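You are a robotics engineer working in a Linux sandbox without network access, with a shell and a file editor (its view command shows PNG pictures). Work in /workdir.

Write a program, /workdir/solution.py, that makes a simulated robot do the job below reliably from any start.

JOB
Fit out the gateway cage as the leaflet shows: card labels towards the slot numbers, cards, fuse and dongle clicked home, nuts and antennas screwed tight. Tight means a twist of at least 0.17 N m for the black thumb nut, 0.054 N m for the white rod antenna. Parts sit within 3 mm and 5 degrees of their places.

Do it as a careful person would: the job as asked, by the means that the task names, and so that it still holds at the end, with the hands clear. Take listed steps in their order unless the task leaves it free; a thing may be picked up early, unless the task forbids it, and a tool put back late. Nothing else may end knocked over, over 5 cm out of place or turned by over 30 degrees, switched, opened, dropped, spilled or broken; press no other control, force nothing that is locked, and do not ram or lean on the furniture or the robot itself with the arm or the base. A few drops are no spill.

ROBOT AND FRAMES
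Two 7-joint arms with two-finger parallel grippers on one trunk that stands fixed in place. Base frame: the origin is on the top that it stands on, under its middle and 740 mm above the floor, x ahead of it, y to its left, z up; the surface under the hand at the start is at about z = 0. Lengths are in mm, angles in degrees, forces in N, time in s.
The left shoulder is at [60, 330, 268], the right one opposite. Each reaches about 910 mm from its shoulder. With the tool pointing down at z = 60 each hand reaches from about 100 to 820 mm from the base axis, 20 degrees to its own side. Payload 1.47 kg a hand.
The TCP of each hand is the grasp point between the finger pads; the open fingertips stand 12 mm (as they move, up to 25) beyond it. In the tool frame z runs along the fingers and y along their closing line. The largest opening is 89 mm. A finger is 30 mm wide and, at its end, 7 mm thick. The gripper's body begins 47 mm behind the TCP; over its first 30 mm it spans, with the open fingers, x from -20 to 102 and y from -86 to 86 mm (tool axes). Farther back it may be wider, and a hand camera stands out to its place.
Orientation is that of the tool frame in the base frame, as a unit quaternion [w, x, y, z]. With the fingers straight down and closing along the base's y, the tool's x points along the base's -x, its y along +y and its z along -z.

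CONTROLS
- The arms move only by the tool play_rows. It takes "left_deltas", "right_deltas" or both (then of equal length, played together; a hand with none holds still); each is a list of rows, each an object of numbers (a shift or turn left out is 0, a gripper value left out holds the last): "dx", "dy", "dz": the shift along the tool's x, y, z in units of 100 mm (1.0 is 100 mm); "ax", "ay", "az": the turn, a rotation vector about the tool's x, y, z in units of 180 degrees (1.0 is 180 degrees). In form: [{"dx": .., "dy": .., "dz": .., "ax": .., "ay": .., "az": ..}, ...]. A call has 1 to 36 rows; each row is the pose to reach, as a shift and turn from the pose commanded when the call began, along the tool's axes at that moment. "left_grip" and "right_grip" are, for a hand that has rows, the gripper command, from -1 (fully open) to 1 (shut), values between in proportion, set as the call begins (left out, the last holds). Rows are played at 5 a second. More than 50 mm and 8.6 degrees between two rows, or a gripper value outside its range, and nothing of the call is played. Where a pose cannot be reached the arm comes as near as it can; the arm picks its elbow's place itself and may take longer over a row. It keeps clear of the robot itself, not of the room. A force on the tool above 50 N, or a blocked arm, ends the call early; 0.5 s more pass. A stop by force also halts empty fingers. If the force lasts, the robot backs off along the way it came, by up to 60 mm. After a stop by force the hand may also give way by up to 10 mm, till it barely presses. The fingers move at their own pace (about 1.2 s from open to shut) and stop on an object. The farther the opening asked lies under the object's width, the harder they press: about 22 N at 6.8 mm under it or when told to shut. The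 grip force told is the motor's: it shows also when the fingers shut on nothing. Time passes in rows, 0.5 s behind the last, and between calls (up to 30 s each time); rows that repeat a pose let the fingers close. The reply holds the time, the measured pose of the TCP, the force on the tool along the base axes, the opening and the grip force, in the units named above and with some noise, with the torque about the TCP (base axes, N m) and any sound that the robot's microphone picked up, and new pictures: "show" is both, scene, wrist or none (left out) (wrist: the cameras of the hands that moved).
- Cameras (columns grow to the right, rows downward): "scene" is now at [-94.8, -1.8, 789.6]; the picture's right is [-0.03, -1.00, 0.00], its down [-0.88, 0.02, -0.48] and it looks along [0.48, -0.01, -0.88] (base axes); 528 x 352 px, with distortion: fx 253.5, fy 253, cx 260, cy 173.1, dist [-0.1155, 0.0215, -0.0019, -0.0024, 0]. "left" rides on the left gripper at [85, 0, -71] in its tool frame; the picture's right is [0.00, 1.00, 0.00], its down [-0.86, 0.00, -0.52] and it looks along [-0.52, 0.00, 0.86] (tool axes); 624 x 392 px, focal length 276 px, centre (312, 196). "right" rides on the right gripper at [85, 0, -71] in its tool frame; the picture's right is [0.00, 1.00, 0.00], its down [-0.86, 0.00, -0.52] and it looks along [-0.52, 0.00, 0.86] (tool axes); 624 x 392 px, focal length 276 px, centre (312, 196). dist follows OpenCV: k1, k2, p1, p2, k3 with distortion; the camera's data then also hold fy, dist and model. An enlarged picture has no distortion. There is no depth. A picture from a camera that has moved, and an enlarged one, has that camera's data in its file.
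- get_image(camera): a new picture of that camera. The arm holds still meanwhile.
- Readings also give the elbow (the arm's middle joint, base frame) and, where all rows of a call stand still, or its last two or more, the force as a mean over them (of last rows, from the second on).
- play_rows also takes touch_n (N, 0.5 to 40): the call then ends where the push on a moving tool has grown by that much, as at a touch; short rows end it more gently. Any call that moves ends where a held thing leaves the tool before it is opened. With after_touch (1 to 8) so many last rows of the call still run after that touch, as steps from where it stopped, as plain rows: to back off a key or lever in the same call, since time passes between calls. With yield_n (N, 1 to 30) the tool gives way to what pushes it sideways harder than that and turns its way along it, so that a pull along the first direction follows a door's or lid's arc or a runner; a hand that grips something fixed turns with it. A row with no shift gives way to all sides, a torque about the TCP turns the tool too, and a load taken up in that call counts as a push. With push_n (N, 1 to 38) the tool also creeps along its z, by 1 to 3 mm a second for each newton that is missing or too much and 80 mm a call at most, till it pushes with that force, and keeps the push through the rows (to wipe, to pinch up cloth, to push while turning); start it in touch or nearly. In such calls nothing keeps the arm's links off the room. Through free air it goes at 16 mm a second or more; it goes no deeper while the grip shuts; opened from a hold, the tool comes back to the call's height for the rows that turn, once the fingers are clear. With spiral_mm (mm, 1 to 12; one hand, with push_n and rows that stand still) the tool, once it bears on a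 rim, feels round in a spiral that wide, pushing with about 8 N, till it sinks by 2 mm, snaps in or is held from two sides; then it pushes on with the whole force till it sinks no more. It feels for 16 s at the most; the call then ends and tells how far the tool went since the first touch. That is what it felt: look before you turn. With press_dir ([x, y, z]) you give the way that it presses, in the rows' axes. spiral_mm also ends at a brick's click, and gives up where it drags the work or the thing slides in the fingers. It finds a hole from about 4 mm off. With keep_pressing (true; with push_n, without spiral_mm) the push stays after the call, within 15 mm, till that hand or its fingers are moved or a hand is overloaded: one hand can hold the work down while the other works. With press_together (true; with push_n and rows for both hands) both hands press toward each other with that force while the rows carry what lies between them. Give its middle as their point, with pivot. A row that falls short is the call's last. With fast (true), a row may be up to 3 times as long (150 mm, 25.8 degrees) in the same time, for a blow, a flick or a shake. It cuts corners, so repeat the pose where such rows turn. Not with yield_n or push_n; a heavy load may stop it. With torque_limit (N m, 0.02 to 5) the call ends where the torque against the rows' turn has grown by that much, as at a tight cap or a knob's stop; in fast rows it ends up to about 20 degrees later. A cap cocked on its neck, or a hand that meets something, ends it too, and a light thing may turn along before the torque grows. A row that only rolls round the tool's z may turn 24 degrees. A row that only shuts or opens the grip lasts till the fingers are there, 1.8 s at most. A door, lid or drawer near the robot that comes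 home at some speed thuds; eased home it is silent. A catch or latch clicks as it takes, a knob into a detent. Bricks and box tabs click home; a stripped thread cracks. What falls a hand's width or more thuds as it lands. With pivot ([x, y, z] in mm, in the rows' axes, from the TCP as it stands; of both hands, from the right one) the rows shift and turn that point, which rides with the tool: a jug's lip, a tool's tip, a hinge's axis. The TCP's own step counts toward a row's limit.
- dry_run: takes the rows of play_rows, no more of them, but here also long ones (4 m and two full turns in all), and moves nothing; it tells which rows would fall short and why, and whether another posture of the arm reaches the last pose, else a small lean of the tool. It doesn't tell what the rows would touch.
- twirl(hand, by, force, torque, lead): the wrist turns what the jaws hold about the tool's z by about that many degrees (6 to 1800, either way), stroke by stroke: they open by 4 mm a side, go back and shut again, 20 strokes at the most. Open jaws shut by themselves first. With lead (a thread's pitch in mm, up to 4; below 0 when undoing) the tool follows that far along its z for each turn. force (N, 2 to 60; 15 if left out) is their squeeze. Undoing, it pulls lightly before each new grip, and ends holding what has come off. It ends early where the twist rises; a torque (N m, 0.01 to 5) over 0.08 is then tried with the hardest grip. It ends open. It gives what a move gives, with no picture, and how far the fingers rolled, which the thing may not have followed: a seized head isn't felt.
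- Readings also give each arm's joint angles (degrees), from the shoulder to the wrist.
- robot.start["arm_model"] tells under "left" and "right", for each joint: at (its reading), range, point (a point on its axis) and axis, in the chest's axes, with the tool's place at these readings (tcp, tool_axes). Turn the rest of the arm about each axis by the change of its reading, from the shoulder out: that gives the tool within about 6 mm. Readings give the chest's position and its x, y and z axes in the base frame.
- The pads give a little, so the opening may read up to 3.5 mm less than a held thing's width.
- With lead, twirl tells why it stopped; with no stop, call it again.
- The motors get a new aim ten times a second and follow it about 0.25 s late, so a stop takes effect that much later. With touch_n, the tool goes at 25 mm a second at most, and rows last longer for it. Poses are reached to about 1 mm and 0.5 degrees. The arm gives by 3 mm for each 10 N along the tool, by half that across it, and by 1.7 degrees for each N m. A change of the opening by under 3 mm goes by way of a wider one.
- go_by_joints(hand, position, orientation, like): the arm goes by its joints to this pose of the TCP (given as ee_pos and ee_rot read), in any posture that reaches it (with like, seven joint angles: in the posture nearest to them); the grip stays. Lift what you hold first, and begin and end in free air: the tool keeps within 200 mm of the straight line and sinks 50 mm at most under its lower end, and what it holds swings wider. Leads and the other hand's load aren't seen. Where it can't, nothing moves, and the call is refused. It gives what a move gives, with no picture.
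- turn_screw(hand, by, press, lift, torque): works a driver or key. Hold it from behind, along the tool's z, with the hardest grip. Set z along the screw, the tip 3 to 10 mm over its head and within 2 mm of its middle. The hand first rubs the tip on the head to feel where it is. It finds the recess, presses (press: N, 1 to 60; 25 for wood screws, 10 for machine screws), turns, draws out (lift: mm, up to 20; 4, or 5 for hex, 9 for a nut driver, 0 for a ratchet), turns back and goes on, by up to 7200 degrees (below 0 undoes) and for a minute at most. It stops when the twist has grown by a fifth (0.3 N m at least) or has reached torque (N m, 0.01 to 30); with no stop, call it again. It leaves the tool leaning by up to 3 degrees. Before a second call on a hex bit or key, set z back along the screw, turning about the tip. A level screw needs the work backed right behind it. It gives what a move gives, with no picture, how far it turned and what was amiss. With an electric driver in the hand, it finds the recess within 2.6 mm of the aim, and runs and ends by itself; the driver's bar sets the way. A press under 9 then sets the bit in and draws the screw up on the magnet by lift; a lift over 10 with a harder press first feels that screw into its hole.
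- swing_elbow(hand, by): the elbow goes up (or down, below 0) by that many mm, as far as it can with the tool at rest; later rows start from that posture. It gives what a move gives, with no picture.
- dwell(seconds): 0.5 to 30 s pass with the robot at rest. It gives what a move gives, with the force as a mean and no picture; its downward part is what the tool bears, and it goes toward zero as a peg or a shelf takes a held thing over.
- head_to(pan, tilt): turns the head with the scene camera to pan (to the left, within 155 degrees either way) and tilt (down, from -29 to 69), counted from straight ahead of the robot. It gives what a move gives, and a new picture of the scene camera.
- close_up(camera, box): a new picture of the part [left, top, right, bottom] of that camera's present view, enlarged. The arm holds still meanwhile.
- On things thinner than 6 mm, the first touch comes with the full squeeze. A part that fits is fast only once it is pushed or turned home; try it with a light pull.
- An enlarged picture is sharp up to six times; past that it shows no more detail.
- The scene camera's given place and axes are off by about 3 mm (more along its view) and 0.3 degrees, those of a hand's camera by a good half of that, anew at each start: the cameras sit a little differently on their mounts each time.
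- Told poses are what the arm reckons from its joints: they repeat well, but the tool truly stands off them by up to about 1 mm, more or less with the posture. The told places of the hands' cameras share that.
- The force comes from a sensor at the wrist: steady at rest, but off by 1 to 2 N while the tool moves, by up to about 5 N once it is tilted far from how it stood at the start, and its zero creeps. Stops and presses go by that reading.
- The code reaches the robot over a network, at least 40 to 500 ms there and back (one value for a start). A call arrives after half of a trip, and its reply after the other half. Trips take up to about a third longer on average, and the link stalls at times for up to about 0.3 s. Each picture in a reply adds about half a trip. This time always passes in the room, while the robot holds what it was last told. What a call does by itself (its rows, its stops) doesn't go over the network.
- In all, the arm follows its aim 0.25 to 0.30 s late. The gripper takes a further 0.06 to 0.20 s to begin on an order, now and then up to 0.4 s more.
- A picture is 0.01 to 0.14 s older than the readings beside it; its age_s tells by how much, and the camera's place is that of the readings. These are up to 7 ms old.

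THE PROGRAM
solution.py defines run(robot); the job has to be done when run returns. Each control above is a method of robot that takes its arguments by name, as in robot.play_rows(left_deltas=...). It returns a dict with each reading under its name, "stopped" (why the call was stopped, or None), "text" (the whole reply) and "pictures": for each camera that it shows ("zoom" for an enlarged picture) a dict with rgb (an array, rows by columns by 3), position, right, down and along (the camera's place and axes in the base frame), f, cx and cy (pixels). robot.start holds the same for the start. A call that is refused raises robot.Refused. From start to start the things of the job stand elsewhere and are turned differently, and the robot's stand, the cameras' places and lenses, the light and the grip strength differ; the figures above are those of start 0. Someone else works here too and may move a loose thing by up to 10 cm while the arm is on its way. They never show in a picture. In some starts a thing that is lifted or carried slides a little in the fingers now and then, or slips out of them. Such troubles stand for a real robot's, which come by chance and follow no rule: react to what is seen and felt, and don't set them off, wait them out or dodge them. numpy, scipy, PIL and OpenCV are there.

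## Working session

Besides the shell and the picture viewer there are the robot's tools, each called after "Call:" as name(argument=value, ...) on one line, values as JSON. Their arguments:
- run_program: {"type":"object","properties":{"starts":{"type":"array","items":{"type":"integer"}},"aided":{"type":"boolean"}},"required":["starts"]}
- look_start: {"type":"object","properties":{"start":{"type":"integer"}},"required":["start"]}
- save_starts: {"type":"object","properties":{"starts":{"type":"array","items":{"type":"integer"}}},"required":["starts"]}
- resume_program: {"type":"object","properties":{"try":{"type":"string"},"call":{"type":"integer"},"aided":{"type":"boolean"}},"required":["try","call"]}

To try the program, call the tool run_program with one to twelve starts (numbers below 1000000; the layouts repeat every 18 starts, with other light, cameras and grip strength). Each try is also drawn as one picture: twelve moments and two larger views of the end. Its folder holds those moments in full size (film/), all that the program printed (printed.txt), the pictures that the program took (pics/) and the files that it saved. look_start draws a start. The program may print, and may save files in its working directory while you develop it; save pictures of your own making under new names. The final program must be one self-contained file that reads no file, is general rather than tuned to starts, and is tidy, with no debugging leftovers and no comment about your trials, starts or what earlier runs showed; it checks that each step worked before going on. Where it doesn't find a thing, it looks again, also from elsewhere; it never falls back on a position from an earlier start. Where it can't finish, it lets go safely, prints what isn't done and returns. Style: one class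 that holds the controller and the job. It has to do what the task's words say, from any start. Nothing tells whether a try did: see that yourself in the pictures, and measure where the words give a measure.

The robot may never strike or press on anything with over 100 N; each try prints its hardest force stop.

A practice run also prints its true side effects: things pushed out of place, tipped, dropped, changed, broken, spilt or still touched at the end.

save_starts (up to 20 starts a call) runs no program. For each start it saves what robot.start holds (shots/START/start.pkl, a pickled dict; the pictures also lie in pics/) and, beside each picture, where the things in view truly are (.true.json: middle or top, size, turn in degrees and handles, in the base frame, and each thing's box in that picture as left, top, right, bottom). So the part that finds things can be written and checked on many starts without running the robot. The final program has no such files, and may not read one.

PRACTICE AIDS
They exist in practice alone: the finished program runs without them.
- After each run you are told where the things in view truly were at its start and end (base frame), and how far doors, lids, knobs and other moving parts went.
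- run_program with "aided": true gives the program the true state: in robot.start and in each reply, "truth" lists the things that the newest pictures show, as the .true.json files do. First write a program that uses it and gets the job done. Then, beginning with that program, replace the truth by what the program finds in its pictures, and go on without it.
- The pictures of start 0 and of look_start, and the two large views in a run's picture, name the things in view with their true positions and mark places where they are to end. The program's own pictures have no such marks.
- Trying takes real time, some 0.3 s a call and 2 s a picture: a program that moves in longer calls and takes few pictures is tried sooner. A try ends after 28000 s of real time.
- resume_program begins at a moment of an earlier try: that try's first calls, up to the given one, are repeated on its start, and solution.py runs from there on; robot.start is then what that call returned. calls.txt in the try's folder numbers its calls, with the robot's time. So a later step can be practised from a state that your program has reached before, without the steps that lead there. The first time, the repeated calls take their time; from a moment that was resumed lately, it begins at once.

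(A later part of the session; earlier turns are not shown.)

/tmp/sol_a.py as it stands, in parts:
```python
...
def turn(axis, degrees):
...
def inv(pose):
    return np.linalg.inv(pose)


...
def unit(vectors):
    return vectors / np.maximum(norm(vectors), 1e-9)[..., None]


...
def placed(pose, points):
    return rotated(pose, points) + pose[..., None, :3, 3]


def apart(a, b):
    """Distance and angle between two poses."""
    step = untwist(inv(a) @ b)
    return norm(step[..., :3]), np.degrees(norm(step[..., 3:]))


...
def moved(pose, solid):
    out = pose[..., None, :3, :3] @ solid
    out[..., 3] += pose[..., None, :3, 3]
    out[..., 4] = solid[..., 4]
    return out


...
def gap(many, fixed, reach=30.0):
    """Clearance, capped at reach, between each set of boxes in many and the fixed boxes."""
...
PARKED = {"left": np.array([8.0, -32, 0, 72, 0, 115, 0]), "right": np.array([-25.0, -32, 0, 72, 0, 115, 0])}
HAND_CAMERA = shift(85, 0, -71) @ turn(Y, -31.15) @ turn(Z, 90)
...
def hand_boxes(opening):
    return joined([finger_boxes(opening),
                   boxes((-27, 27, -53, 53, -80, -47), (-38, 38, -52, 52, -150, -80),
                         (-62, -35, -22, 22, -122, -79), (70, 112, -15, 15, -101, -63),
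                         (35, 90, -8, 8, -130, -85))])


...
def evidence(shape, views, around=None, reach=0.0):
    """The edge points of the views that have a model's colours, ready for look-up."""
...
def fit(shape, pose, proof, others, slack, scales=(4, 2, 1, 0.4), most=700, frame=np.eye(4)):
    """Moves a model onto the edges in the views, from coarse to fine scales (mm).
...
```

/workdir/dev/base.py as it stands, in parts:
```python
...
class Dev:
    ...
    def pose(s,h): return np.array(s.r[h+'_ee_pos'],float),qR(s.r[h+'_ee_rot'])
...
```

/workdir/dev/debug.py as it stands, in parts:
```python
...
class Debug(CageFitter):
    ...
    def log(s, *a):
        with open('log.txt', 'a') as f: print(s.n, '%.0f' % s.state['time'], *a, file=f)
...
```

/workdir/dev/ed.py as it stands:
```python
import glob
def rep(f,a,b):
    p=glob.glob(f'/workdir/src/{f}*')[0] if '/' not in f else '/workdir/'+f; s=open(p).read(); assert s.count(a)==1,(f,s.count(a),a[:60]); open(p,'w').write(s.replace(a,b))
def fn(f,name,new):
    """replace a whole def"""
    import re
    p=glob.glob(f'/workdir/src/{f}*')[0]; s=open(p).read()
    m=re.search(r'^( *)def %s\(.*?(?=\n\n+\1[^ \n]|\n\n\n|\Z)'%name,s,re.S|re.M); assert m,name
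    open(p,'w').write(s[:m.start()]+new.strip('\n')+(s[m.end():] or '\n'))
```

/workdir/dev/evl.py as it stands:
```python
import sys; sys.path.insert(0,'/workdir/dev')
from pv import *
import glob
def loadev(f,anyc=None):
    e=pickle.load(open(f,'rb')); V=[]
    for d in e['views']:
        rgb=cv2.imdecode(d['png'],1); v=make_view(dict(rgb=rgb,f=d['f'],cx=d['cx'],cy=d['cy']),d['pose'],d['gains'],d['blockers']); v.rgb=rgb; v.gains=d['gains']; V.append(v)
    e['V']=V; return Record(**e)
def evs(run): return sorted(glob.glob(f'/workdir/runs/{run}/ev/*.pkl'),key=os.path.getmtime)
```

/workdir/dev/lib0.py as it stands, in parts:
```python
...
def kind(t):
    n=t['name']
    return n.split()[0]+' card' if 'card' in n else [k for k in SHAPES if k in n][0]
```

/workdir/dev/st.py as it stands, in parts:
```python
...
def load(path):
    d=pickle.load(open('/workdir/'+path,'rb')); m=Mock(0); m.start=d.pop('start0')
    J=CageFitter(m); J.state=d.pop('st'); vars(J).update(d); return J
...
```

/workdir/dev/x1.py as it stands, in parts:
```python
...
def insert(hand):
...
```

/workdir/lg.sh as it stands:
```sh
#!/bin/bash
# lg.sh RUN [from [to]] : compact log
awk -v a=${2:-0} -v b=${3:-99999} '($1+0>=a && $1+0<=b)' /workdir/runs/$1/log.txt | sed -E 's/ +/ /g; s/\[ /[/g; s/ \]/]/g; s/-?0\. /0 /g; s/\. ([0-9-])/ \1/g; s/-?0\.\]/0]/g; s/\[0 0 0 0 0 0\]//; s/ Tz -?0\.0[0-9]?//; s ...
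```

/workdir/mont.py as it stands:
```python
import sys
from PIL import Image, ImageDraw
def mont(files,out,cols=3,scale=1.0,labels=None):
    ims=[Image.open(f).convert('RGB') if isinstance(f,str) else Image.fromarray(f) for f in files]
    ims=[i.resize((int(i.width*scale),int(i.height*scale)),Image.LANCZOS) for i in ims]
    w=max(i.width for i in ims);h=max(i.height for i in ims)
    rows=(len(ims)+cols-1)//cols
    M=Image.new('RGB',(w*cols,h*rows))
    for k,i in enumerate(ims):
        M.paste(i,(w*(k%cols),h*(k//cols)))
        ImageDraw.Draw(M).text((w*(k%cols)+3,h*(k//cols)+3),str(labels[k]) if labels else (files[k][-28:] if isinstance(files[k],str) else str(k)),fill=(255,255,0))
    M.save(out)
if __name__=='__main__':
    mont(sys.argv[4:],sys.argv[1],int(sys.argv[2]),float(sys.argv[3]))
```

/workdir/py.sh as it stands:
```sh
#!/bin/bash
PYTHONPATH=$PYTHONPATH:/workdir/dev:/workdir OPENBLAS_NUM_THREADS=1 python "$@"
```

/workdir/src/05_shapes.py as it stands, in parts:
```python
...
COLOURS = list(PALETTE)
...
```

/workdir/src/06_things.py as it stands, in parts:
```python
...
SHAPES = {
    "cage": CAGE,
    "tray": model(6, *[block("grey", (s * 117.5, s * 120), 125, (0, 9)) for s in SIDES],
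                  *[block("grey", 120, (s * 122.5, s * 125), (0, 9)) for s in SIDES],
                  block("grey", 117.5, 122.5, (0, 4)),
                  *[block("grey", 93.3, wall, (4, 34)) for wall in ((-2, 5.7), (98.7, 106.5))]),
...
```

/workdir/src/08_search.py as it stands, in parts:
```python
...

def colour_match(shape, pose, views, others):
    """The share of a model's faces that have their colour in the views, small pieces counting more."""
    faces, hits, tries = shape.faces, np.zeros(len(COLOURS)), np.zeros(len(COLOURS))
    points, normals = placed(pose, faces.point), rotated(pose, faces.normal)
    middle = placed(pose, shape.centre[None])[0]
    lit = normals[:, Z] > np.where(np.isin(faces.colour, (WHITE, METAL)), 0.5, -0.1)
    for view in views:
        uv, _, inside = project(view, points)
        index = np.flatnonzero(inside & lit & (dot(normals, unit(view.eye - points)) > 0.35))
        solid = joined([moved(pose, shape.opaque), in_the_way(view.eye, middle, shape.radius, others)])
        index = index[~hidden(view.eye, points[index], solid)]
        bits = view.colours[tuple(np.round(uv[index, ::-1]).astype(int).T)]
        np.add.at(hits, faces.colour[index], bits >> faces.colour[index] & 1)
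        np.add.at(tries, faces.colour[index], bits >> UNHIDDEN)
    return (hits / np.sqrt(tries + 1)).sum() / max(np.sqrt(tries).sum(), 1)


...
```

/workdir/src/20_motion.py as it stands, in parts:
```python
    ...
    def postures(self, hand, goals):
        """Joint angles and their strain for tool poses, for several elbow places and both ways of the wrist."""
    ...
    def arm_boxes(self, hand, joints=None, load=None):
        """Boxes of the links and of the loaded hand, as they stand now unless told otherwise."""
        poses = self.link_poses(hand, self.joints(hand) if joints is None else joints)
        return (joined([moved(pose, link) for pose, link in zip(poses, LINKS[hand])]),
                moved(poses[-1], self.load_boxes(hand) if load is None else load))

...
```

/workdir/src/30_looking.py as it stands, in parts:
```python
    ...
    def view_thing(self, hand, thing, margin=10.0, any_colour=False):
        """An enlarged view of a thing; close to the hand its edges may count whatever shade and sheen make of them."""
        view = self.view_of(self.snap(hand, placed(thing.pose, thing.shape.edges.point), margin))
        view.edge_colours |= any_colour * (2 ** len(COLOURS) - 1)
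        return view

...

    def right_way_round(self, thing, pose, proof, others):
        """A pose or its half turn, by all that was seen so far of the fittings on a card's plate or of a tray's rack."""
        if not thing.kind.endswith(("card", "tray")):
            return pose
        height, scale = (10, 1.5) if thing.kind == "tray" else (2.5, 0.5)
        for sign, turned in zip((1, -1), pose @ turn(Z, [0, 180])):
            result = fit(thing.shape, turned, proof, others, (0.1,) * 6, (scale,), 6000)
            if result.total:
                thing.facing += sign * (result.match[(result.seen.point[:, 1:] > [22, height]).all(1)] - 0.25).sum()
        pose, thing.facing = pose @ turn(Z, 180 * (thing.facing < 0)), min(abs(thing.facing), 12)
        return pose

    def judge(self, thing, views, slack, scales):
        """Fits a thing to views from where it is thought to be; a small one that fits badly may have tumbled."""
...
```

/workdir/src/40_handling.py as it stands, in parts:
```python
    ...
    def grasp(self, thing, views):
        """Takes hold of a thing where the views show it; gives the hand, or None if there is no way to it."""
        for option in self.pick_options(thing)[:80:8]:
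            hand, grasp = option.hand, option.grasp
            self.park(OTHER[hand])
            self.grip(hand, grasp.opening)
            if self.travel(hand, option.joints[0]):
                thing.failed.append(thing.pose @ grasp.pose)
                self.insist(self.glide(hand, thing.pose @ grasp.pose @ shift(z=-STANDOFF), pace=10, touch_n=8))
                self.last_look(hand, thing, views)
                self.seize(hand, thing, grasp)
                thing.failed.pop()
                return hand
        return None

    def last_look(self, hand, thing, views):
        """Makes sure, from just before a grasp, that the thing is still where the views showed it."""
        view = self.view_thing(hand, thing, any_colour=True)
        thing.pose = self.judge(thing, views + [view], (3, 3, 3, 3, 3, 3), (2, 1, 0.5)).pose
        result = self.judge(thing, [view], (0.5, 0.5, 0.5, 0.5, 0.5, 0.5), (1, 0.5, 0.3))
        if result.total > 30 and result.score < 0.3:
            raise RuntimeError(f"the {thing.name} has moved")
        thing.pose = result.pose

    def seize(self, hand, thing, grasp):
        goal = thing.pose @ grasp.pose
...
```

View /workdir/v/a.png

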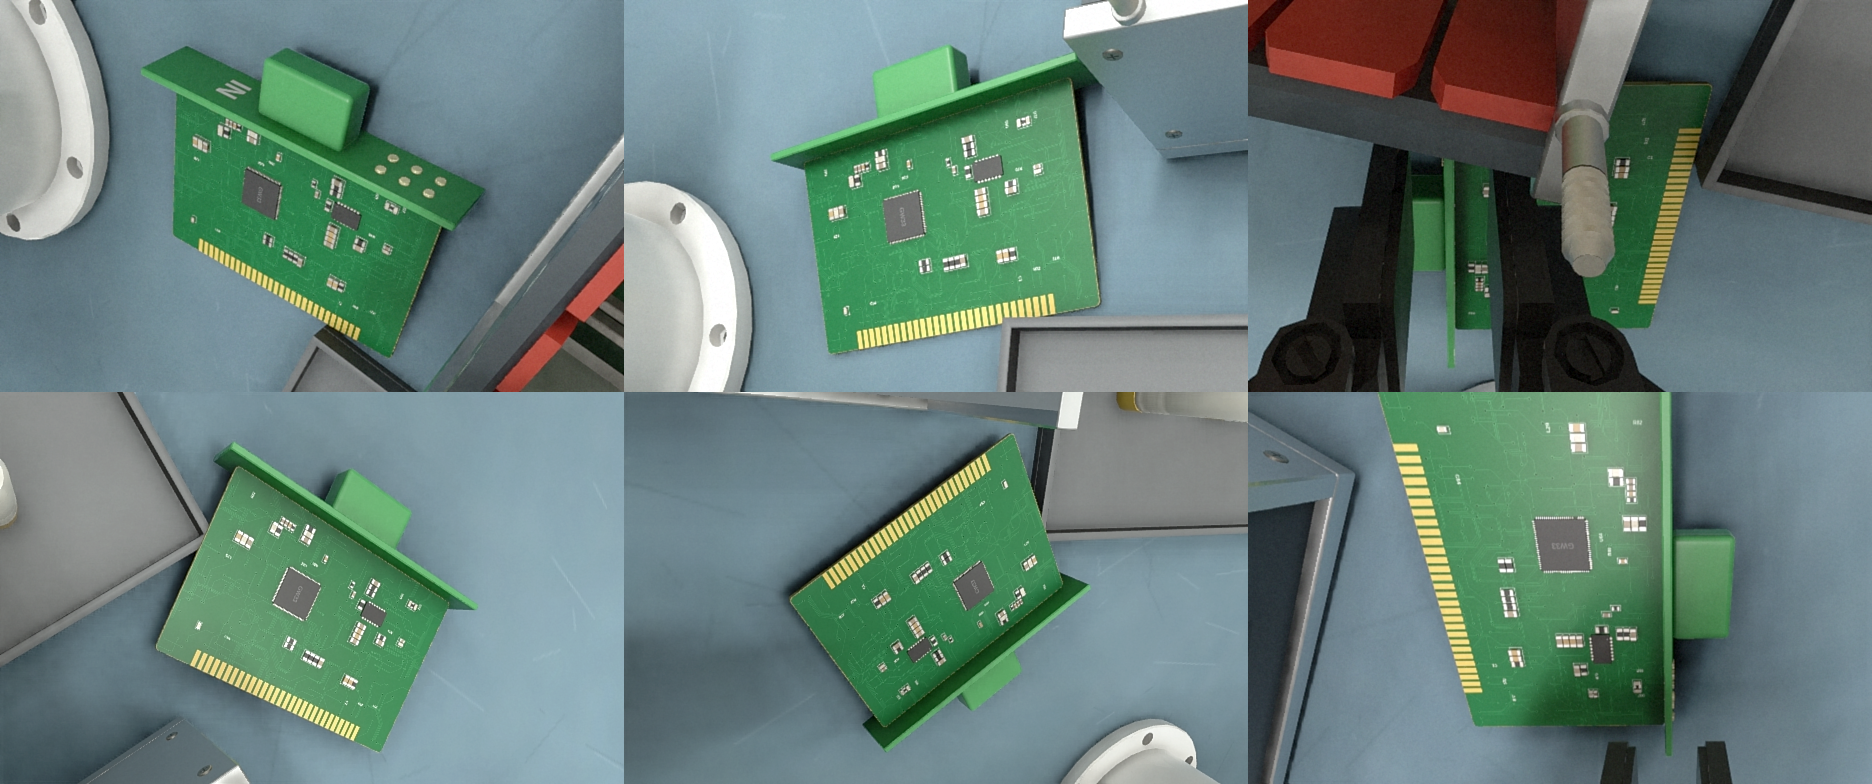

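```bash
cd /workdir && cat > dev/t16.py <<'E'
from evl import *
def facing(shape,pose,proof,others):
    out=np.zeros(3)
    for sign,t in zip((1,-1),pose@turn(Z,[0,180])):
        r=fit(shape,t,proof,others,(.1,)*6,(.5,),6000)
        if r.total:
            x,y,z=r.seen.point.T; sight=unit(placed(inv(t),r.seen.camera[:,:3,3])-r.seen.point); g=r.match-.25
            out+=sign*np.array([g[(y>22)&(z>2.5)].sum(), g[(y>22)&(z>np.where(sight[:,Z]>.3,2.5,4.5))].sum(), g[(abs(z+62)<.5)&(abs(y)<36)&(sight[:,X]>.3)].sum()])
    return out
for run in sys.argv[1:]:
    names={}
    for l in open(f'/workdir/runs/{run}/log.txt'):
        w=l.split()
        if len(w)>3 and w[2] in('JUDGE','HOLD') and 'card' in l: names[int(w[0])]=' '.join(w[3:8])
    E={}
    for f in evs(run):
        n=int(os.path.basename(f)[:4])
        if n in names and 'card' in pickle.load(open(f,'rb'))['kind']: E.setdefault(names[n],[]).append(f)
    for name,F in E.items():
        wrong=False; out=[]
        for f in F[::-1]:
            e=loadev(f); tag=os.path.basename(f)[5:7]
            if tag!='J2' and f!=F[-1]: e.V[-1].edge_colours|=2**len(COLOURS)-1
            S=SHAPES[e.kind]; p=e.pose@turn(Z,180*wrong)
            if tag!='J3': out.append(tag[::1]+':%d/%d/%d'%tuple(facing(S,p,evidence(S,e.V),e.others)))
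            wrong^=bool(apart(e.prior,e.pose)[1]>90)
        print(run[-2:],name[:3],' '.join(out[::-1]),flush=True)
E
(./py.sh dev/t16.py 020_start{1,2,3,9} > /tmp/o1 & ./py.sh dev/t16.py 020_start{5,6,7,8} > /tmp/o2; wait); cat /tmp/o1 /tmp/o2 | sed 's/H1://g; s/J1://g'
```

```text
t1 red J2:26/25/78 J2:26/26/80 13/11/45 0/0/36 0/0/35 J2:20/20/35 8/8/48 20/20/52 20/20/53 18/18/49 24/24/0
t1 yel J2:28/27/27 J2:22/21/27 14/13/16 0/0/12 0/0/12 J2:13/13/29 22/22/51 26/26/53 26/26/53 24/24/52 30/30/0
t1 blu J2:29/29/17 J2:27/27/13 20/20/50 22/22/52 22/22/50 22/22/49 24/24/0
t1 bla J2:32/30/72 J2:53/53/39 17/15/53 10/9/53 10/9/53 J2:31/30/53 6/6/30 21/21/51 24/24/52 23/23/51 22/22/-16
t1 gre J2:30/30/44 -13/0/46 J2:32/32/44 -15/0/43 J2:32/32/79 -8/0/28 0/0/32 0/0/34 J2:20/20/29 27/27/6 37/37/53 37/37/52 36/36/53 42/42/-5
t1 ora J2:68/68/13 34/34/53 30/30/52 29/29/52 29/29/53 33/33/0
t1 gre J2:0/0/60 -7/0/53 -2/0/53 -5/0/53 J2:37/25/68 38/38/17 27/27/52 29/29/51 29/29/52 37/37/0
t2 red J2:40/40/43 J2:43/43/40 16/14/46 0/0/33 0/0/34 J2:4/4/33 16/16/17 18/18/17 20/20/17 28/28/17 25/25/0
t2 yel J2:43/41/32 J2:43/42/36 17/16/14 0/0/12 0/0/12 J2:25/25/30 27/27/53 27/27/53 29/29/52 31/31/52 32/32/0
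t2 blu J2:35/35/0 J2:31/31/15 15/15/17 12/12/17 12/12/17 12/12/17 22/22/18
t2 bla J2:44/43/67 J2:53/51/59 17/15/52 11/10/52 8/8/52 J2:17/18/62 11/11/0 19/19/17 14/14/17 17/17/17 20/20/18
t2 gre J2:85/85/15 41/41/17 29/29/17 31/31/17 31/31/17 41/41/18
t2 ora J2:32/31/80 18/16/52 13/12/51 J2:0/0/-36 J2:16/16/18 17/15/18 15/13/18 15/13/18 J2:24/22/26 9/9/5 28/28/17 30/30/17 30/30/17 35/35/18
t2 gre J2:59/59/71 3/0/53 0/0/0 0/0/0 J2:29/29/5 37/37/17 30/30/17 33/33/17 34/34/17 40/40/0
t3 red J2:36/35/52 J2:23/23/72 14/13/51 9/9/52 10/9/51 J2:29/28/70 8/8/52 20/20/52 22/22/53 21/21/51 22/22/0
t3 bla J2:49/49/88 J2:36/36/78 20/17/43 0/0/36 0/0/35 J2:19/19/34 17/17/0 29/29/52 28/28/51 29/29/51 24/24/-17
t3 gre J2:83/83/18 39/39/17 35/35/18 35/35/18 35/35/18 39/39/0
t3 yel J2:44/43/101 16/14/31 0/0/22 0/0/22 J2:22/22/69 26/26/51 25/25/50 26/26/53 28/28/51 31/31/0
t3 ora J2:44/44/13 33/33/53 28/28/52 30/30/52 28/28/52 35/35/0
t3 blu J2:27/27/30 15/15/17 13/13/17 12/12/17 13/13/17 13/13/18
t3 gre J2:15/0/104 -2/0/33 9/0/20 8/0/20 J2:5/7/28 16/16/7 27/27/52 31/31/51 30/30/51 40/40/0
t9 blu J2:12/12/71
t9 bla J2:31/30/79 J2:49/47/100 17/15/53
t9 gre J2:85/85/18 41/41/53 29/29/53 29/29/53 28/28/53 41/41/-7
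t9 red J2:50/50/17 28/28/51 17/17/53 20/20/52 18/18/53 26/26/0
t5 gre J2:-1/0/-73 J2:0/0/-30 5/0/-52 J2:0/0/-47 3/0/-51 9/0/-38 0/0/-42 J2:-25/-25/-64 -25/-25/-17 J2:32/32/44 -1/0/49 0/0/38 0/0/39 J2:26/26/51 28/28/40 28/28/52 29/29/51 28/28/51 41/41/0
t5 bla J2:23/23/44 J2:25/25/36 19/16/52 J2:28/27/72 21/18/52 18/16/50 17/15/50 J2:35/33/52 23/23/0 24/24/52 28/28/51 27/27/52 25/25/-3
t5 gre J2:18/18/78 J2:0/0/45 0/0/52 10/0/51 11/0/51 J2:43/37/52 35/35/0 34/34/51 37/37/51 37/37/53 42/42/0
t5 yel J2:30/28/78 19/18/52 0/0/52 J2:20/19/78 18/16/53 0/0/53 0/0/52 J2:25/25/43 28/28/0 27/27/52 26/26/52 21/21/51 33/33/0
t5 red J2:37/37/17 28/28/53 19/19/51 21/21/52 19/19/50 23/23/0
t5 ora J2:63/63/17 35/35/53 26/26/52 29/29/52 30/30/52 33/33/0
t5 blu J2:0/0/104 -1/0/53 J2:1/0/106 4/0/48 J2:14/14/77 -2/0/52 0/0/52 0/0/53 J2:17/17/53 19/19/0 20/20/52 24/24/50 23/23/50 23/23/52 24/24/0
t6 red J2:26/24/61 J2:30/30/67 18/16/53 13/11/53 15/14/53 J2:22/21/53 4/4/50 26/26/53 25/25/53 27/27/52 24/24/0
t6 bla J2:49/49/67 J2:50/50/62 19/17/42 0/0/38 0/0/38 J2:15/15/37 27/27/0 30/30/53 28/28/53 25/25/53 28/28/12
t6 gre J2:81/81/33 39/39/53 35/35/53 38/38/53 36/36/51 37/37/-5
t6 yel J2:58/58/17 33/33/53 30/30/53 28/28/51 26/26/53 32/32/0
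t6 ora J2:46/45/86 13/12/53 0/0/0 0/0/0 J2:13/13/0 10/10/0 25/25/50 29/29/51 31/31/53 33/33/0
t6 blu J2:24/24/0 19/19/51 24/24/53 24/24/52 23/23/52 26/26/0
t6 gre J2:60/60/65 7/0/49 8/0/35 2/0/35 J2:37/34/38 28/28/0 31/31/53 33/33/53 33/33/52 42/42/0
t7 red J2:22/22/24 J2:29/29/16 17/17/47 J2:26/26/11 15/15/38 J2:21/21/30 11/11/47 10/9/52 6/5/52 J2:30/29/53 23/23/0 23/23/53 20/20/53 17/17/50 23/23/0
t7 yel J2:27/26/67 J2:38/38/78 17/16/51 15/14/52 13/12/53 J2:37/36/71 22/22/17 27/27/17 25/25/17 27/27/17 31/31/0
t7 blu J2:19/19/18 J2:30/30/14 16/16/18 13/13/17 13/13/17 13/13/17 18/18/18
t7 bla J2:64/60/101 J2:51/51/105 11/10/52 7/5/52 7/5/52 J2:21/20/51 20/20/5 32/32/53 31/31/52 29/29/52 26/26/-15
t7 gre J2:0/0/97 2/0/52 J2:0/0/101 0/0/45 0/0/36 0/0/37 J2:38/38/37 37/37/17 31/31/17 29/29/17 32/32/17 42/42/18
t7 ora J2:68/68/18 35/35/53 28/28/52 29/29/52 28/28/52 34/34/0
t7 gre J2:32/32/80 9/0/52 9/0/52 9/0/53 J2:43/35/49 33/33/0 32/32/52 30/30/51 31/31/50 41/41/0
t8 red J2:38/38/-18 J2:41/41/0 27/27/15 19/19/52 22/22/53 22/22/52 21/21/0
t8 yel J2:57/57/52 J2:61/61/48 16/14/53 0/0/23 0/0/22 J2:15/15/22 5/5/0 28/28/17 28/28/17 29/29/17 33/33/0
t8 bla J2:31/31/40 J2:31/31/29 23/20/39 1/0/25 1/0/24 J2:17/18/29 4/4/5 30/30/53 28/28/52 22/22/52 25/25/-17
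t8 gre J2:26/0/36 4/0/18 12/0/18 13/0/18 J2:46/36/18 36/36/3 30/30/17 31/31/17 34/34/17 41/41/18
t8 ora J2:66/66/0 33/33/53 29/29/52 30/30/53 29/29/53 29/29/0
t8 blu J2:33/33/18 15/15/17 11/11/17 12/12/17 12/12/17 17/17/18
t8 gre J2:43/38/36 4/0/15 0/0/12 0/0/11 J2:35/35/16 33/33/53 30/30/53 29/29/52 30/30/51 39/39/0
```

```bash
cd /workdir && python - <<'E'
import sys; sys.path.insert(0,'/workdir/dev')
from ed import *
fn('30','right_way_round','''
    def right_way_round(self, thing, pose, proof, others):
        """The pose of a card or a tray, or its half turn, by all that was seen of it so far."""
        if thing.kind.endswith(("card", "tray")):
            thing.facing += np.subtract(*[telltales(thing, turned, proof, others) for turned in pose @ turn(Z, [0, 180])])
            pose, thing.facing = pose @ turn(Z, 180 * (thing.facing < 0)), min(abs(thing.facing), 20)
        return pose
''')
rep('08','''def colour_match(''','''def telltales(thing, pose, proof, others):
    """How well the views bear out what is on one side only: a card's fittings and contacts, a tray's outer rack."""
    result = fit(thing.shape, pose, proof, others, (0.1,) * 6, (1.5 if thing.kind == "tray" else 0.5,), 6000)
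    if not result.total:
        return 0.0
    (x, y, z), support = result.seen.point.T, result.match - 0.25
    sight = unit(placed(inv(pose), result.seen.camera[:, :3, 3]) - result.seen.point)
    raised = (y > 22) & (z > (10 if thing.kind == "tray" else np.where(sight[:, Z] > 0.3, 2.5, 4.5)))
    contacts = (abs(z + 62) < 0.5) & (abs(y) < 36) & (sight[:, X] > 0.3)
    return support[raised].sum() + 0.5 * support[contacts].sum()


def colour_match(''')
fn('40','last_look','''
    def last_look(self, hand, thing, views):
        """Makes sure, from just before a grasp, that the thing is still where the views showed it."""
        view, before = self.view_thing(hand, thing, any_colour=True), thing.pose
        thing.pose = self.judge(thing, views + [view], (3, 3, 3, 3, 3, 3), (2, 1, 0.5)).pose
        result = self.judge(thing, [view], (0.5, 0.5, 0.5, 0.5, 0.5, 0.5), (1, 0.5, 0.3))
        if result.total > 30 and result.score < 0.3 or max(apart(before, result.pose)) > 15:
            raise RuntimeError(f"the {thing.name} has moved")
        thing.pose = result.pose
''')
E
W=170 ./lg.sh 020_start7 326 337 | grep -v go_b; W=170 ./lg.sh 020_start7 346 356 | grep -v go_b; W=170 ./lg.sh 020_start7 366 378 | grep -v go_b; echo; W=170 ./lg.sh 020_start5 735 900 | grep -E "JUDGE|SAY|PICK|TOUCH|HOLD"
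```

```text
326 576 JUDGE red card of slot 1 2 merit 0.70 score 0.76 n 946 at [208.3 279.9 16.4] up -0.16 fc 12 moved [0 0.2 0 0.2 0 0.6]
326 576 PICK red card of slot 1 43 right cost 118 w 2.4 16.4 [6.1 -46 2.] [-1 0 0.2] [78.7 35.6 0 99.4 4.2 44.7 9.7]
328 584 r  {g0.63} @ [262.2 -424.8 665.] F [-0.6 -0.3 -0.2] w 16.0 0.2
331 592 r [0.9 4.7 81.7 0 -0.1 -0.2] {touch_n: 8} @ [168.7 247.9 77.9] F [-0.3 -0.1 0] w 16.0 0.1
333 594 JUDGE red card of slot 1 3 merit 0.67 score 0.73 n 1315 at [208 280.1 15.9] up -0.16 fc 12 moved [-0.4 0.1 0.4 -0.1 0 -0.1]
333 594 JUDGE red card of slot 1 1 merit 0.86 score 0.95 n 371 at [207.7 280.5 16.4] up -0.16 fc 12 moved [0.4 0.3 0.4 -0.1 -0.3 -0.4]
334 596 r [-0.4 -1.4 9.4 -0.3 0.4 0.4] {touch_n: 8} @ [166.8 247.8 68.5] F [-0.5 0 -0.1] w 16.0 0.2
335 598 r [0.3 -0.2 26.6 -0.1 0 -0.1] {touch_n: 5} @ [165.9 249.2 49.6] F [-0.4 -0.1 0] w 16.0 0.1 | ["right hand out of reach, approached as far as the arm can: row 8 (r
336 600 r [0 0 -35 0 0 0]  @ [167.3 247.8 83.8] F [-0.2 -0.3 -0.3] w 16.0 0.1
336 600 SAY the fingers didnt get round the red card of slot 1
337 602 r [0.2 -3.3 -66.4 0 0 0]  @ [167.6 248.6 150.5] F [-0.1 -0.2 -0.4] w 16.0 0.1
337 602 DUMP cpu 84
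337 602 PART red card of slot 1
346 617 JUDGE red card of slot 1 2 merit 0.62 score 0.68 n 947 at [208.2 280 16.6] up -0.16 fc 12 moved [0.2 -0.2 -0.7 0.1 0.2 0.6]
346 617 PICK red card of slot 1 43 right cost 134 w 2.4 16.4 [6.1 -46 2.] [-1 0 0.2] [49.3 41.8 35 98.1 -26.4 48.6 -150.9]
348 623 r  {g0.63} @ [261.7 -424.4 664.4] F [-0.7 -0.1 0] w 16.0 0.0
351 635 r [-1.2 -4.1 82.2 0 -0.1 0] {touch_n: 8} @ [168 249 78.1] F [-0.2 -0.1 0] w 16.0 0.1
353 636 JUDGE red card of slot 1 3 merit 0.61 score 0.66 n 1374 at [207.9 280.3 16.2] up -0.16 fc 12 moved [-0.2 0.1 0.5 0 0.1 -0.2]
353 636 JUDGE red card of slot 1 1 merit 0.86 score 0.94 n 423 at [207.7 280.9 16.7] up -0.16 fc 12 moved [0.4 0.6 0.4 -0.2 -0.5 0]
354 638 r [0.4 0.9 8.6 0.4 -0.2 0.2] {touch_n: 8} @ [167.4 249.1 68.9] F [-0.5 0.2 0.2] w 16.0 0.0
355 641 r [0.3 0.9 26.4 -0.3 0 0] {touch_n: 5} @ [165.3 249.6 50.3] F [-0.3 0 0.1] w 16.0 0.0 | ["right hand out of reach, approached as far as the arm can: row 8 (row 8:
356 642 r [0 0 -35 0 0 0]  @ [167 248.6 85.3] F [-0.1 -0.2 0.1] w 16.0 0.1
356 642 SAY the fingers didnt get round the red card of slot 1
366 659 JUDGE red card of slot 1 2 merit 0.72 score 0.77 n 934 at [208.1 279.8 16.3] up -0.16 fc 12 moved [-0.4 -0.9 -0.8 0.1 0.4 -0.4]
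366 659 PICK red card of slot 1 39 right cost 154 w 2.4 16.4 [6.1 -50 2.] [-1 0 0.2] [78.9 34.7 0 101.1 4.2 43.4 9.9]
367 662 l [3.5 -8.7 -11.5 0 0 0]  @ [255.1 183.5 154.9] F [0.6 -2.1 0.4] w 9.9 0.1
369 667 r  {g0.63} @ [262.4 -424.7 664.5] F [-0.3 -0.1 -0.3] w 16.0 0.1
372 677 r [-1.1 3.1 83.9 0 -0.3 0] {touch_n: 8} @ [164.2 243.5 76.7] F [-0.3 0 -0.1] w 16.0 0.1
374 678 JUDGE red card of slot 1 3 merit 0.72 score 0.78 n 1279 at [207.9 279.8 16.1] up -0.16 fc 12 moved [-0.2 0 0.3 -0.1 -0.1 -0.1]
374 678 JUDGE red card of slot 1 1 merit 0.85 score 0.94 n 354 at [207.7 280.2 16.5] up -0.16 fc 12 moved [0.4 0.3 0.2 0 -0.1 -0.1]
375 680 r [1 0.9 7.7 -0.3 0.4 0.1] {touch_n: 8} @ [165.2 244.3 68.5] F [-0.5 0 0.1] w 16.0 0.1
376 683 r [-0.2 0 26.6 -0.2 -0.1 0.2] {touch_n: 5} @ [163.9 244.8 41.5] F [-0.2 -0.1 0.1] w 16.0 0.0
377 685 r  {g1.0} @ [164.2 244.6 41.9] F [-0.5 -0.5 0.5] w 3.1 18.2
378 686 r [0.1 -0.8 -20 0 0 0] {touch_n: 4} @ [164.4 244.1 61.9] F [-0.3 -0.2 -0.8] w 2.4 17.7

739 1048 JUDGE orange card of slot 7 1 merit 0.62 score 0.81 n 272 at [329.1 -236.1 55.] up 1.00 fc 12 moved [0.7 0 1.1 0 -0.6 0.2]
739 1048 SAY the orange card of slot 7 is fitted
746 1056 JUDGE blue card of slot 6 2 merit 0.57 score 0.64 n 711 at [476.1 -126 7.] up 0.15 fc 1 moved [0.8 0.7 0.7 0.5 -0.3 -180]
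746 1056 PICK blue card of slot 6 80 right cost 77 w 2.4 16.4 [3 -46 1.2] [-1 0 0] [30.6 20.2 0 128.6 -10.4 23.7 127.]
752 1069 JUDGE blue card of slot 6 3 merit 0.63 score 0.70 n 1389 at [475.8 -126 7.2] up 0.14 fc 2 moved [-0.1 0 -0.3 1.1 0.1 -179.8]
752 1069 JUDGE blue card of slot 6 1 merit 0.81 score 0.92 n 325 at [475.5 -126 7.8] up 0.15 fc 4 moved [-0.9 0.1 -0.2 0 -0.5 -0.2]
753 1072 r [91.6 0.1 115.5 0.2 180 -0.1] {touch_n: 8} @ [497.4 -103.9 42.3] F [1.5 0.5 -1.1] w 15.9 0.0 Tz -0.2 | row 9 (right hand): TOUCH 
753 1072 SAY a move was stopped: stopped in row 9 (right hand): the force on the tool changed by as much as was asked; the commanded pose now lies on the rows line, as fa
762 1082 JUDGE blue card of slot 6 2 merit 0.59 score 0.67 n 695 at [475.8 -134.2 7.2] up 0.15 fc 3 moved [0.6 -9.2 -0.3 2.2 -0.1 -0.3]
762 1082 PICK blue card of slot 6 80 right cost 83 w 2.4 16.4 [-3 -46 1.2] [1 0 0] [19.2 14.5 0 137.8 -8.5 19.5 116.3]
768 1092 JUDGE blue card of slot 6 3 merit 0.63 score 0.70 n 1025 at [475.6 -134.1 7.3] up 0.15 fc 3 moved [0 0.1 -0.2 -0.5 0.1 -180]
768 1092 JUDGE blue card of slot 6 1 merit 0.83 score 0.91 n 486 at [475.4 -133.7 7.8] up 0.15 fc 8 moved [0.6 -0.4 -0.1 0 0.2 0.2]
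769 1096 r [-91.7 -0.1 115.3 -0.4 179.8 -0.2] {touch_n: 8} @ [497.3 -148.8 38.1] F [1.5 0.8 -1.] w 15.9 0.1 Tz -0.21 | row 10 (right hand): TOUCH 
769 1096 SAY a move was stopped: stopped in row 10 (right hand): the force on the tool changed by as much as was asked; the commanded pose now lies on the rows line, as f
777 1105 JUDGE blue card of slot 6 2 merit 0.66 score 0.73 n 1036 at [476 -134.3 7.4] up 0.15 fc 12 moved [-0.5 0.6 0.5 0.1 0.1 -0.2]
777 1105 PICK blue card of slot 6 80 right cost 81 w 2.4 16.4 [4.9 -47.5 1.2] [-1 0.3 0] [35.2 24.5 0 118.9 -26.7 41.3 -33.3]
782 1116 JUDGE blue card of slot 6 3 merit 0.69 score 0.76 n 1480 at [475.9 -134.5 7.7] up 0.15 fc 12 moved [0.2 0.1 0 0 -0.3 0]
782 1116 JUDGE blue card of slot 6 1 merit 0.83 score 0.93 n 536 at [475.9 -134.4 8.3] up 0.15 fc 9 moved [0.6 0 0.1 0 0 -0.1]
791 1128 HOLD blue card of slot 6 score 0.97 n 242 fc 9 [0.4 0.1 -0.5 -0.2 0 0]
797 1139 HOLD blue card of slot 6 score 0.98 n 244 fc 9 [-0.1 -0.2 -0.3 0.4 0.2 0.2]
800 1142 JUDGE blue card of slot 6 2 merit 0.76 score 0.90 n 381 at [492.8 201.1 172.4] up 0.78 fc 12 moved [-0.1 -0.4 0.3 0 -0.3 0]
800 1142 JUDGE blue card of slot 6 1 merit 0.78 score 0.86 n 149 at [492.8 201.7 172.3] up 0.79 fc 12 moved [-0.1 -0.1 0.3 -0.1 1.1 -0.2]
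810 1156 HOLD blue card of slot 6 score 0.94 n 434 fc 12 [-1.1 0.3 0.2 -0.1 1 0.1]
813 1161 HOLD blue card of slot 6 score 0.94 n 432 fc 12 [0.2 0.2 -0.2 0.1 -0.2 0]
815 1162 JUDGE cage 1 merit 0.29 score 0.54 n 1185 at [323.6 -142.6 51.7] up 1.00 fc 0 moved [0.3 0.1 0.1 0 0 0]
818 1165 HOLD blue card of slot 6 score 0.93 n 443 fc 12 [-0.1 0.1 5.5 0.2 -0.2 -0.1]
820 1167 JUDGE cage 1 merit 0.43 score 0.62 n 1052 at [323.6 -142.6 51.9] up 1.00 fc 0 moved [0.1 0 0.4 0 0 0]
823 1169 HOLD blue card of slot 6 score 0.93 n 444 fc 12 [0.2 0 0.2 0 0 0]
825 1170 JUDGE cage 1 merit 0.45 score 0.64 n 1094 at [323.4 -142.7 51.9] up 1.00 fc 0 moved [0.1 -0.3 0.3 0 0 0]
828 1177 l [1.3 0 58.9 0 0 0] {touch_n: 7} @ [327.8 -204.9 130.8] F [0.8 -0.4 -1.2] w 30.0 27.4 | row 13 (left hand): TOUCH 
839 1191 JUDGE blue card of slot 6 1 merit 0.58 score 0.74 n 226 at [327.3 -211.6 54.7] up 1.00 fc 12 moved [-0.1 -0.2 0.8 0.1 -0.2 0.3]
839 1191 SAY the blue card of slot 6 is fitted
846 1199 JUDGE green card of slot 5 2 merit 0.59 score 0.63 n 1082 at [269.5 -613.9 12.1] up -0.01 fc 2 moved [1.4 -0.9 -0.2 -0.1 0.7 -0.5]
846 1199 PICK green card of slot 5 40 right cost 93 w 2.4 16.4 [7.2 -48.4 1.2] [-1 -0.3 0] [-51.2 -1.7 0 153.8 -19.1 38.6 -34.5]
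852 1208 JUDGE green card of slot 5 3 merit 0.65 score 0.69 n 1579 at [269.7 -614.3 12.7] up -0.02 fc 3 moved [0.3 0.2 -0.4 -0.6 0 180]
852 1208 JUDGE green card of slot 5 1 merit 0.84 score 0.95 n 373 at [270.5 -614.4 12.8] up -0.01 fc 8 moved [-0.2 -0.8 0 0 -0.2 0.1]
853 1211 r [97.8 0.7 98 0 -180 0.4] {touch_n: 8} @ [256.2 -591.1 54.2] F [1.3 -0.9 0.9] w 15.9 0.1 | row 8 (right hand): TOUCH 
853 1211 SAY a move was stopped: stopped in row 8 (right hand): the force on the tool changed by as much as was asked; the commanded pose now lies on the rows line, as fa
860 1220 JUDGE green card of slot 5 2 merit 0.65 score 0.70 n 922 at [269.3 -613.7 11.9] up -0.02 fc 8 moved [1.1 1.3 0.7 0 0.5 0]
860 1220 PICK green card of slot 5 40 right cost 84 w 2.4 16.4 [-3 -46 1.2] [1 0 0] [-45.1 2.3 0 151.9 -2 24.8 -42.8]
865 1229 JUDGE green card of slot 5 3 merit 0.69 score 0.75 n 1293 at [269.3 -614 12.3] up -0.02 fc 10 moved [-0.4 -0.1 -0.3 0 0 0.1]
865 1229 JUDGE green card of slot 5 1 merit 0.83 score 0.93 n 430 at [269.5 -614.1 12.2] up -0.02 fc 12 moved [0.1 -0.1 -0.1 0 0 -0.1]
874 1240 HOLD green card of slot 5 score 0.96 n 170 fc 12 [0.8 0.1 -0.5 0.3 -0.1 0]
879 1249 HOLD green card of slot 5 score 0.87 n 147 fc 12 [1 0.5 -0.2 0.7 3 1.1]
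882 1251 JUDGE green card of slot 5 2 merit 0.68 score 0.78 n 472 at [379.2 112.7 162.6] up 0.37 fc 12 moved [2.1 1.2 -1 0.9 1.6 178.5]
882 1251 JUDGE green card of slot 5 1 merit 0.87 score 0.95 n 280 at [379.5 113.4 162.6] up 0.37 fc 12 moved [-0.3 0 0.7 0 -0.1 -0.1]
885 1259 SAY the fingers didnt get round the green card of slot 5
889 1271 r [0.6 3.5 25.2 0 0.6 -0.3] {touch_n: 3} @ [141 172.1 45.8] F [0.9 0.5 -0.8] w 2.4 24.7 | row 5 (right hand): TOUCH 
900 1287 JUDGE green card of slot 5 2 merit 0.68 score 0.74 n 847 at [96.2 151.7 7.9] up 0.16 fc 12 moved [8 0.9 0.1 0.4 -1.7 -179.9]
900 1287 PICK green card of slot 5 80 right cost 104 w 2.4 16.4 [3 46 1.2] [-1 0 0] [64.7 21.6 15 127.8 -8.9 22.7 85.2]
```

```bash
cd /workdir && grep -h "out of reach" runs/020_start*/log.txt | sed -E 's/.*\| //' | sed -E 's/[0-9.]+/N/g' | cut -c1-330 | sort | uniq -c | sort -rn | head -20; grep -h REFUSED runs/020_start*/log.txt | cut -c1-200 | sed -E 's/^[0-9]+ [0-9]+ //' | sort | uniq -c | sort -rn | head; grep -E "^335 " runs/020_start7/log.txt | cut -c100-900
```

```text
      6  ['left hand out of reach, approached as far as the arm can: row N (row N: the arm is stretched; short by N mm and N degrees)']
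      4  ['left hand out of reach, approached as far as the arm can: row N (row N: the arm would meet the other arm; short by N mm and N degrees)']
      2  ['left hand out of reach, approached as far as the arm can: row N (row N: joint N at its end (N is at the shoulder); short by N mm and N degrees)']
      2  ["right hand out of reach, approached as far as the arm can: row N (row N: the arm would meet the robot's body; short by N mm and N degrees)"]
     53 REFUSED go_by_joints it found no way there; nothing moved
  0. ] w 16.0 0.1 Tz -0.01 |  ["right hand out of reach, approached as far as the arm can: row 8 (row 8: the arm would meet the robot's body; short by 4.0 mm and 0.0 degrees)"]
```

```bash
cd /workdir && cat > /tmp/a.py <<'E'
from evl import *
J=load('runs/020_start7/state0337.pkl')
for f,p in (('0333_J1',(165.9,249.2,49.6)),('0353_J1',(165.3,249.6,50.3)),('0374_J1',(163.9,244.8,41.5))):
    e=loadev(f'/workdir/runs/020_start7/ev/{f}.pkl'); T=e.V[0].pose@inv(HAND_CAMERA); T[:3,3]=p
    hb=moved(T,hand_boxes(16)); print(gap(hb[:,None],J.room[1:],60).round())
    q,c=J.postures('right',T); k=c.argmin(); L=J.arm_boxes('right',q[k])[0]; print(q[k].round(), gap(L[:,None],J.room[1:],60).round(), gap(L[:,None],J.arm_boxes('left',PARKED['left'])[0],60).round())
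E
./py.sh /tmp/a.py; W=170 ./lg.sh 020_start1 950 959 | grep -v go_b;  W=170 ./lg.sh 020_start2 212 262 | grep -v "go_b"; python mont.py v/a.png 1 1 runs/020_start1/dbg/0958_j2_fus.jpg runs/020_start1/dbg/0966_j2_fus.jpg
```

```text
[55. 60. 59. 60. 60. 32. 25. 36. 23.  5. 13. 16. 55. 60. 60.]
[79. 35.  0. 99.  4. 46. 10.] [ 0. 33. 60. 16. 38. 38. 53. 59. 47. 30.] [60. 60. 60. 60. 60. 60. 60. 25. 16. 30.]
[31. 24. 36. 22.  5. 54. 60. 58. 60. 60. 13. 15. 54. 60. 60.]
[  49.   41.   35.   98.  -25.   49. -151.] [ 0. 28. 60. 60. 60. 60. 60. 60. 48. 20.] [60. 60. 60. 60. 60. 60. 60. 38. 14. 26.]
[54. 60. 59. 60. 60. 31. 25. 36. 23.  5. 13. 16. 60. 60. 60.]
[ 79.  35.   0. 101.   4.  44.  10.] [ 0. 33. 60. 15. 37. 37. 52. 58. 39. 29.] [60. 60. 60. 60. 60. 60. 60. 24. 15. 29.]
950 1647 JUDGE nut 2 1 merit 0.73 score 0.79 n 112 at [288.7 -274.2 97.6] up 1.00 fc 0 moved [-0.4 -0.2 -0.5 -0.5 -1 0]
950 1647 SAY the nut 2 is fitted
950 1647 DUMP cpu 130
950 1647 PART fuse
958 1658 JUDGE fuse 2 merit 0.36 score 0.46 n 136 at [246.8 482.1 -6.] up 0.96 fc 0 moved [3.8 8.5 3 14.7 -7.2 0.1]
958 1658 PICK fuse 0
958 1658 SAY there was no way to grasp the fuse
959 1662 l [5.3 8.1 -9.8 0 0 0]  @ [287.7 373.4 162.] F [2.1 -1.5 -0.4] w 32.0 0.0
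959 1662 DUMP cpu 134
959 1662 PART fuse
212 377 JUDGE filter 3 merit 0.80 score 0.84 n 529 at [407.8 -521.5 47.6] up 1.00 fc 0 moved [-0.2 0.1 0.3 -0.1 0.1 -0.1]
212 377 JUDGE filter 1 merit 0.82 score 0.93 n 168 at [407.7 -521.7 48.] up 1.00 fc 0 moved [-0.1 0.2 0.4 -0.1 0.2 0]
213 379 r [-0.5 0 7.2 0 -0.5 0.1] {touch_n: 8} @ [408.1 -524.8 127.6] F [-0.4 0.6 0.1] w 44.4 0.2
214 381 r [-0.1 -0.6 27 -0.3 -0.1 0] {touch_n: 5} @ [407.3 -517.9 101.4] F [-0.2 0.5 -0.1] w 44.4 0.0
215 383 r  {g1.0} @ [407.5 -518.1 101.6] F [0 0.2 0.3] w 30.0 28.0
216 385 r [5 0.1 -19.4 0 0 0] {touch_n: 4} @ [407.3 -517.9 121.9] F [0.1 0.6 -0.3] w 30.0 27.9
217 387 r [4.7 0.3 -19.1 0 0 0] {touch_n: 30} @ [407.6 -518.5 141.7] F [0.1 0.5 -0.2] w 30.0 27.7
218 389 r [20.3 0.4 -78.6 0 0 0]  @ [407.7 -518.5 222.5] F [0.2 0.5 0.1] w 30.0 28.0
220 391 HOLD filter score 0.92 n 195 fc 0 [-0.3 -0.4 -0.2 0.4 0 -0.3]
235 406 SAY there is no way to the seat of the filter
237 415 r [-29.4 -0.1 110.5 -0.2 0 -0.2] {touch_n: 6} @ [541.8 183.6 107.5] F [0 0.2 0.1] w 30.0 27.8
238 418 r [-6.5 -0.3 24.2 0.4 -0.1 0] {touch_n: 3} @ [541.5 183.7 97.4] F [0.2 0.3 0.2] w 30.0 27.8 | row 9 (right hand): TOUCH 
239 420 r  {g0.14} @ [541.3 183.8 97.4] F [0.2 0.3 0] w 38.0 0.0
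240 421 r [0 0 -35 0 0 0]  @ [532.7 183.9 131.5] F [0.3 0.1 0] w 38.0 0.1
241 422 r [5.2 0.2 -19.8 0 0 0]  @ [532.5 184.3 152.] F [0 0.4 -0.2] w 38.0 0.0
241 422 DUMP cpu 73
241 422 PART filter
249 434 JUDGE filter 2 merit 0.78 score 0.82 n 482 at [538.4 183.1 45.2] up 1.00 fc 0 moved [0.6 -0.8 1.2 0.1 0 -0.3]
249 434 PICK filter 80 left cost 22 w 30.0 44.0 [8 0 6.] [0 0 -1.] [16.8 16.9 0 118 0.2 45.3 16.5]
250 438 l  {g0.01} @ [524.7 266 184.9] F [-0.2 1.5 0] w 43.6 0.1
252 442 l [-0.2 0.4 25.7 0 0 -0.2] {touch_n: 8} @ [546.4 183.5 133.9] F [-0.2 0 0.1] w 43.6 0.2
254 444 JUDGE filter 3 merit 0.75 score 0.85 n 822 at [538.3 183.2 44.8] up 1.00 fc 0 moved [0 0 -0.3 0.1 0.1 0]
254 444 JUDGE filter 1 merit 0.67 score 0.93 n 262 at [538.1 183.2 44.2] up 1.00 fc 0 moved [-0.2 0 -0.7 0.1 0.1 0]
255 445 l [0.1 0.5 8.9 0.3 -0.2 -0.1] {touch_n: 8} @ [545.8 182.6 125.6] F [-0.2 0.2 0.3] w 43.6 0.1
256 448 l [0.8 -0.4 27.3 -0.1 0.2 0.5] {touch_n: 5} @ [546.8 182.8 98.4] F [-0.1 0.3 0.1] w 43.6 0.1
257 449 l [-0.4 -0.3 0.1 -0.1 0.2 -0.1]  @ [545.8 183.7 98.3] F [-0.1 0 0.2] w 43.6 0.0
258 451 l  {g1.0} @ [545.8 183.6 98.5] F [-0.1 0.2 0.3] w 30.0 27.6
259 453 l [0 0 -20 0 0 0] {touch_n: 4} @ [546.7 183.5 117.8] F [-0.2 0.3 0.2] w 30.0 27.5
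260 456 l [-0.9 -0.1 -20.7 0 0 0] {touch_n: 30} @ [545.8 183.4 139.2] F [0 0.2 -0.3] w 30.0 27.6
261 458 l [-0.2 0.2 -84.3 0 0 0]  @ [545.6 183.8 222.8] F [-0.1 0 -0.2] w 30.0 27.7
```

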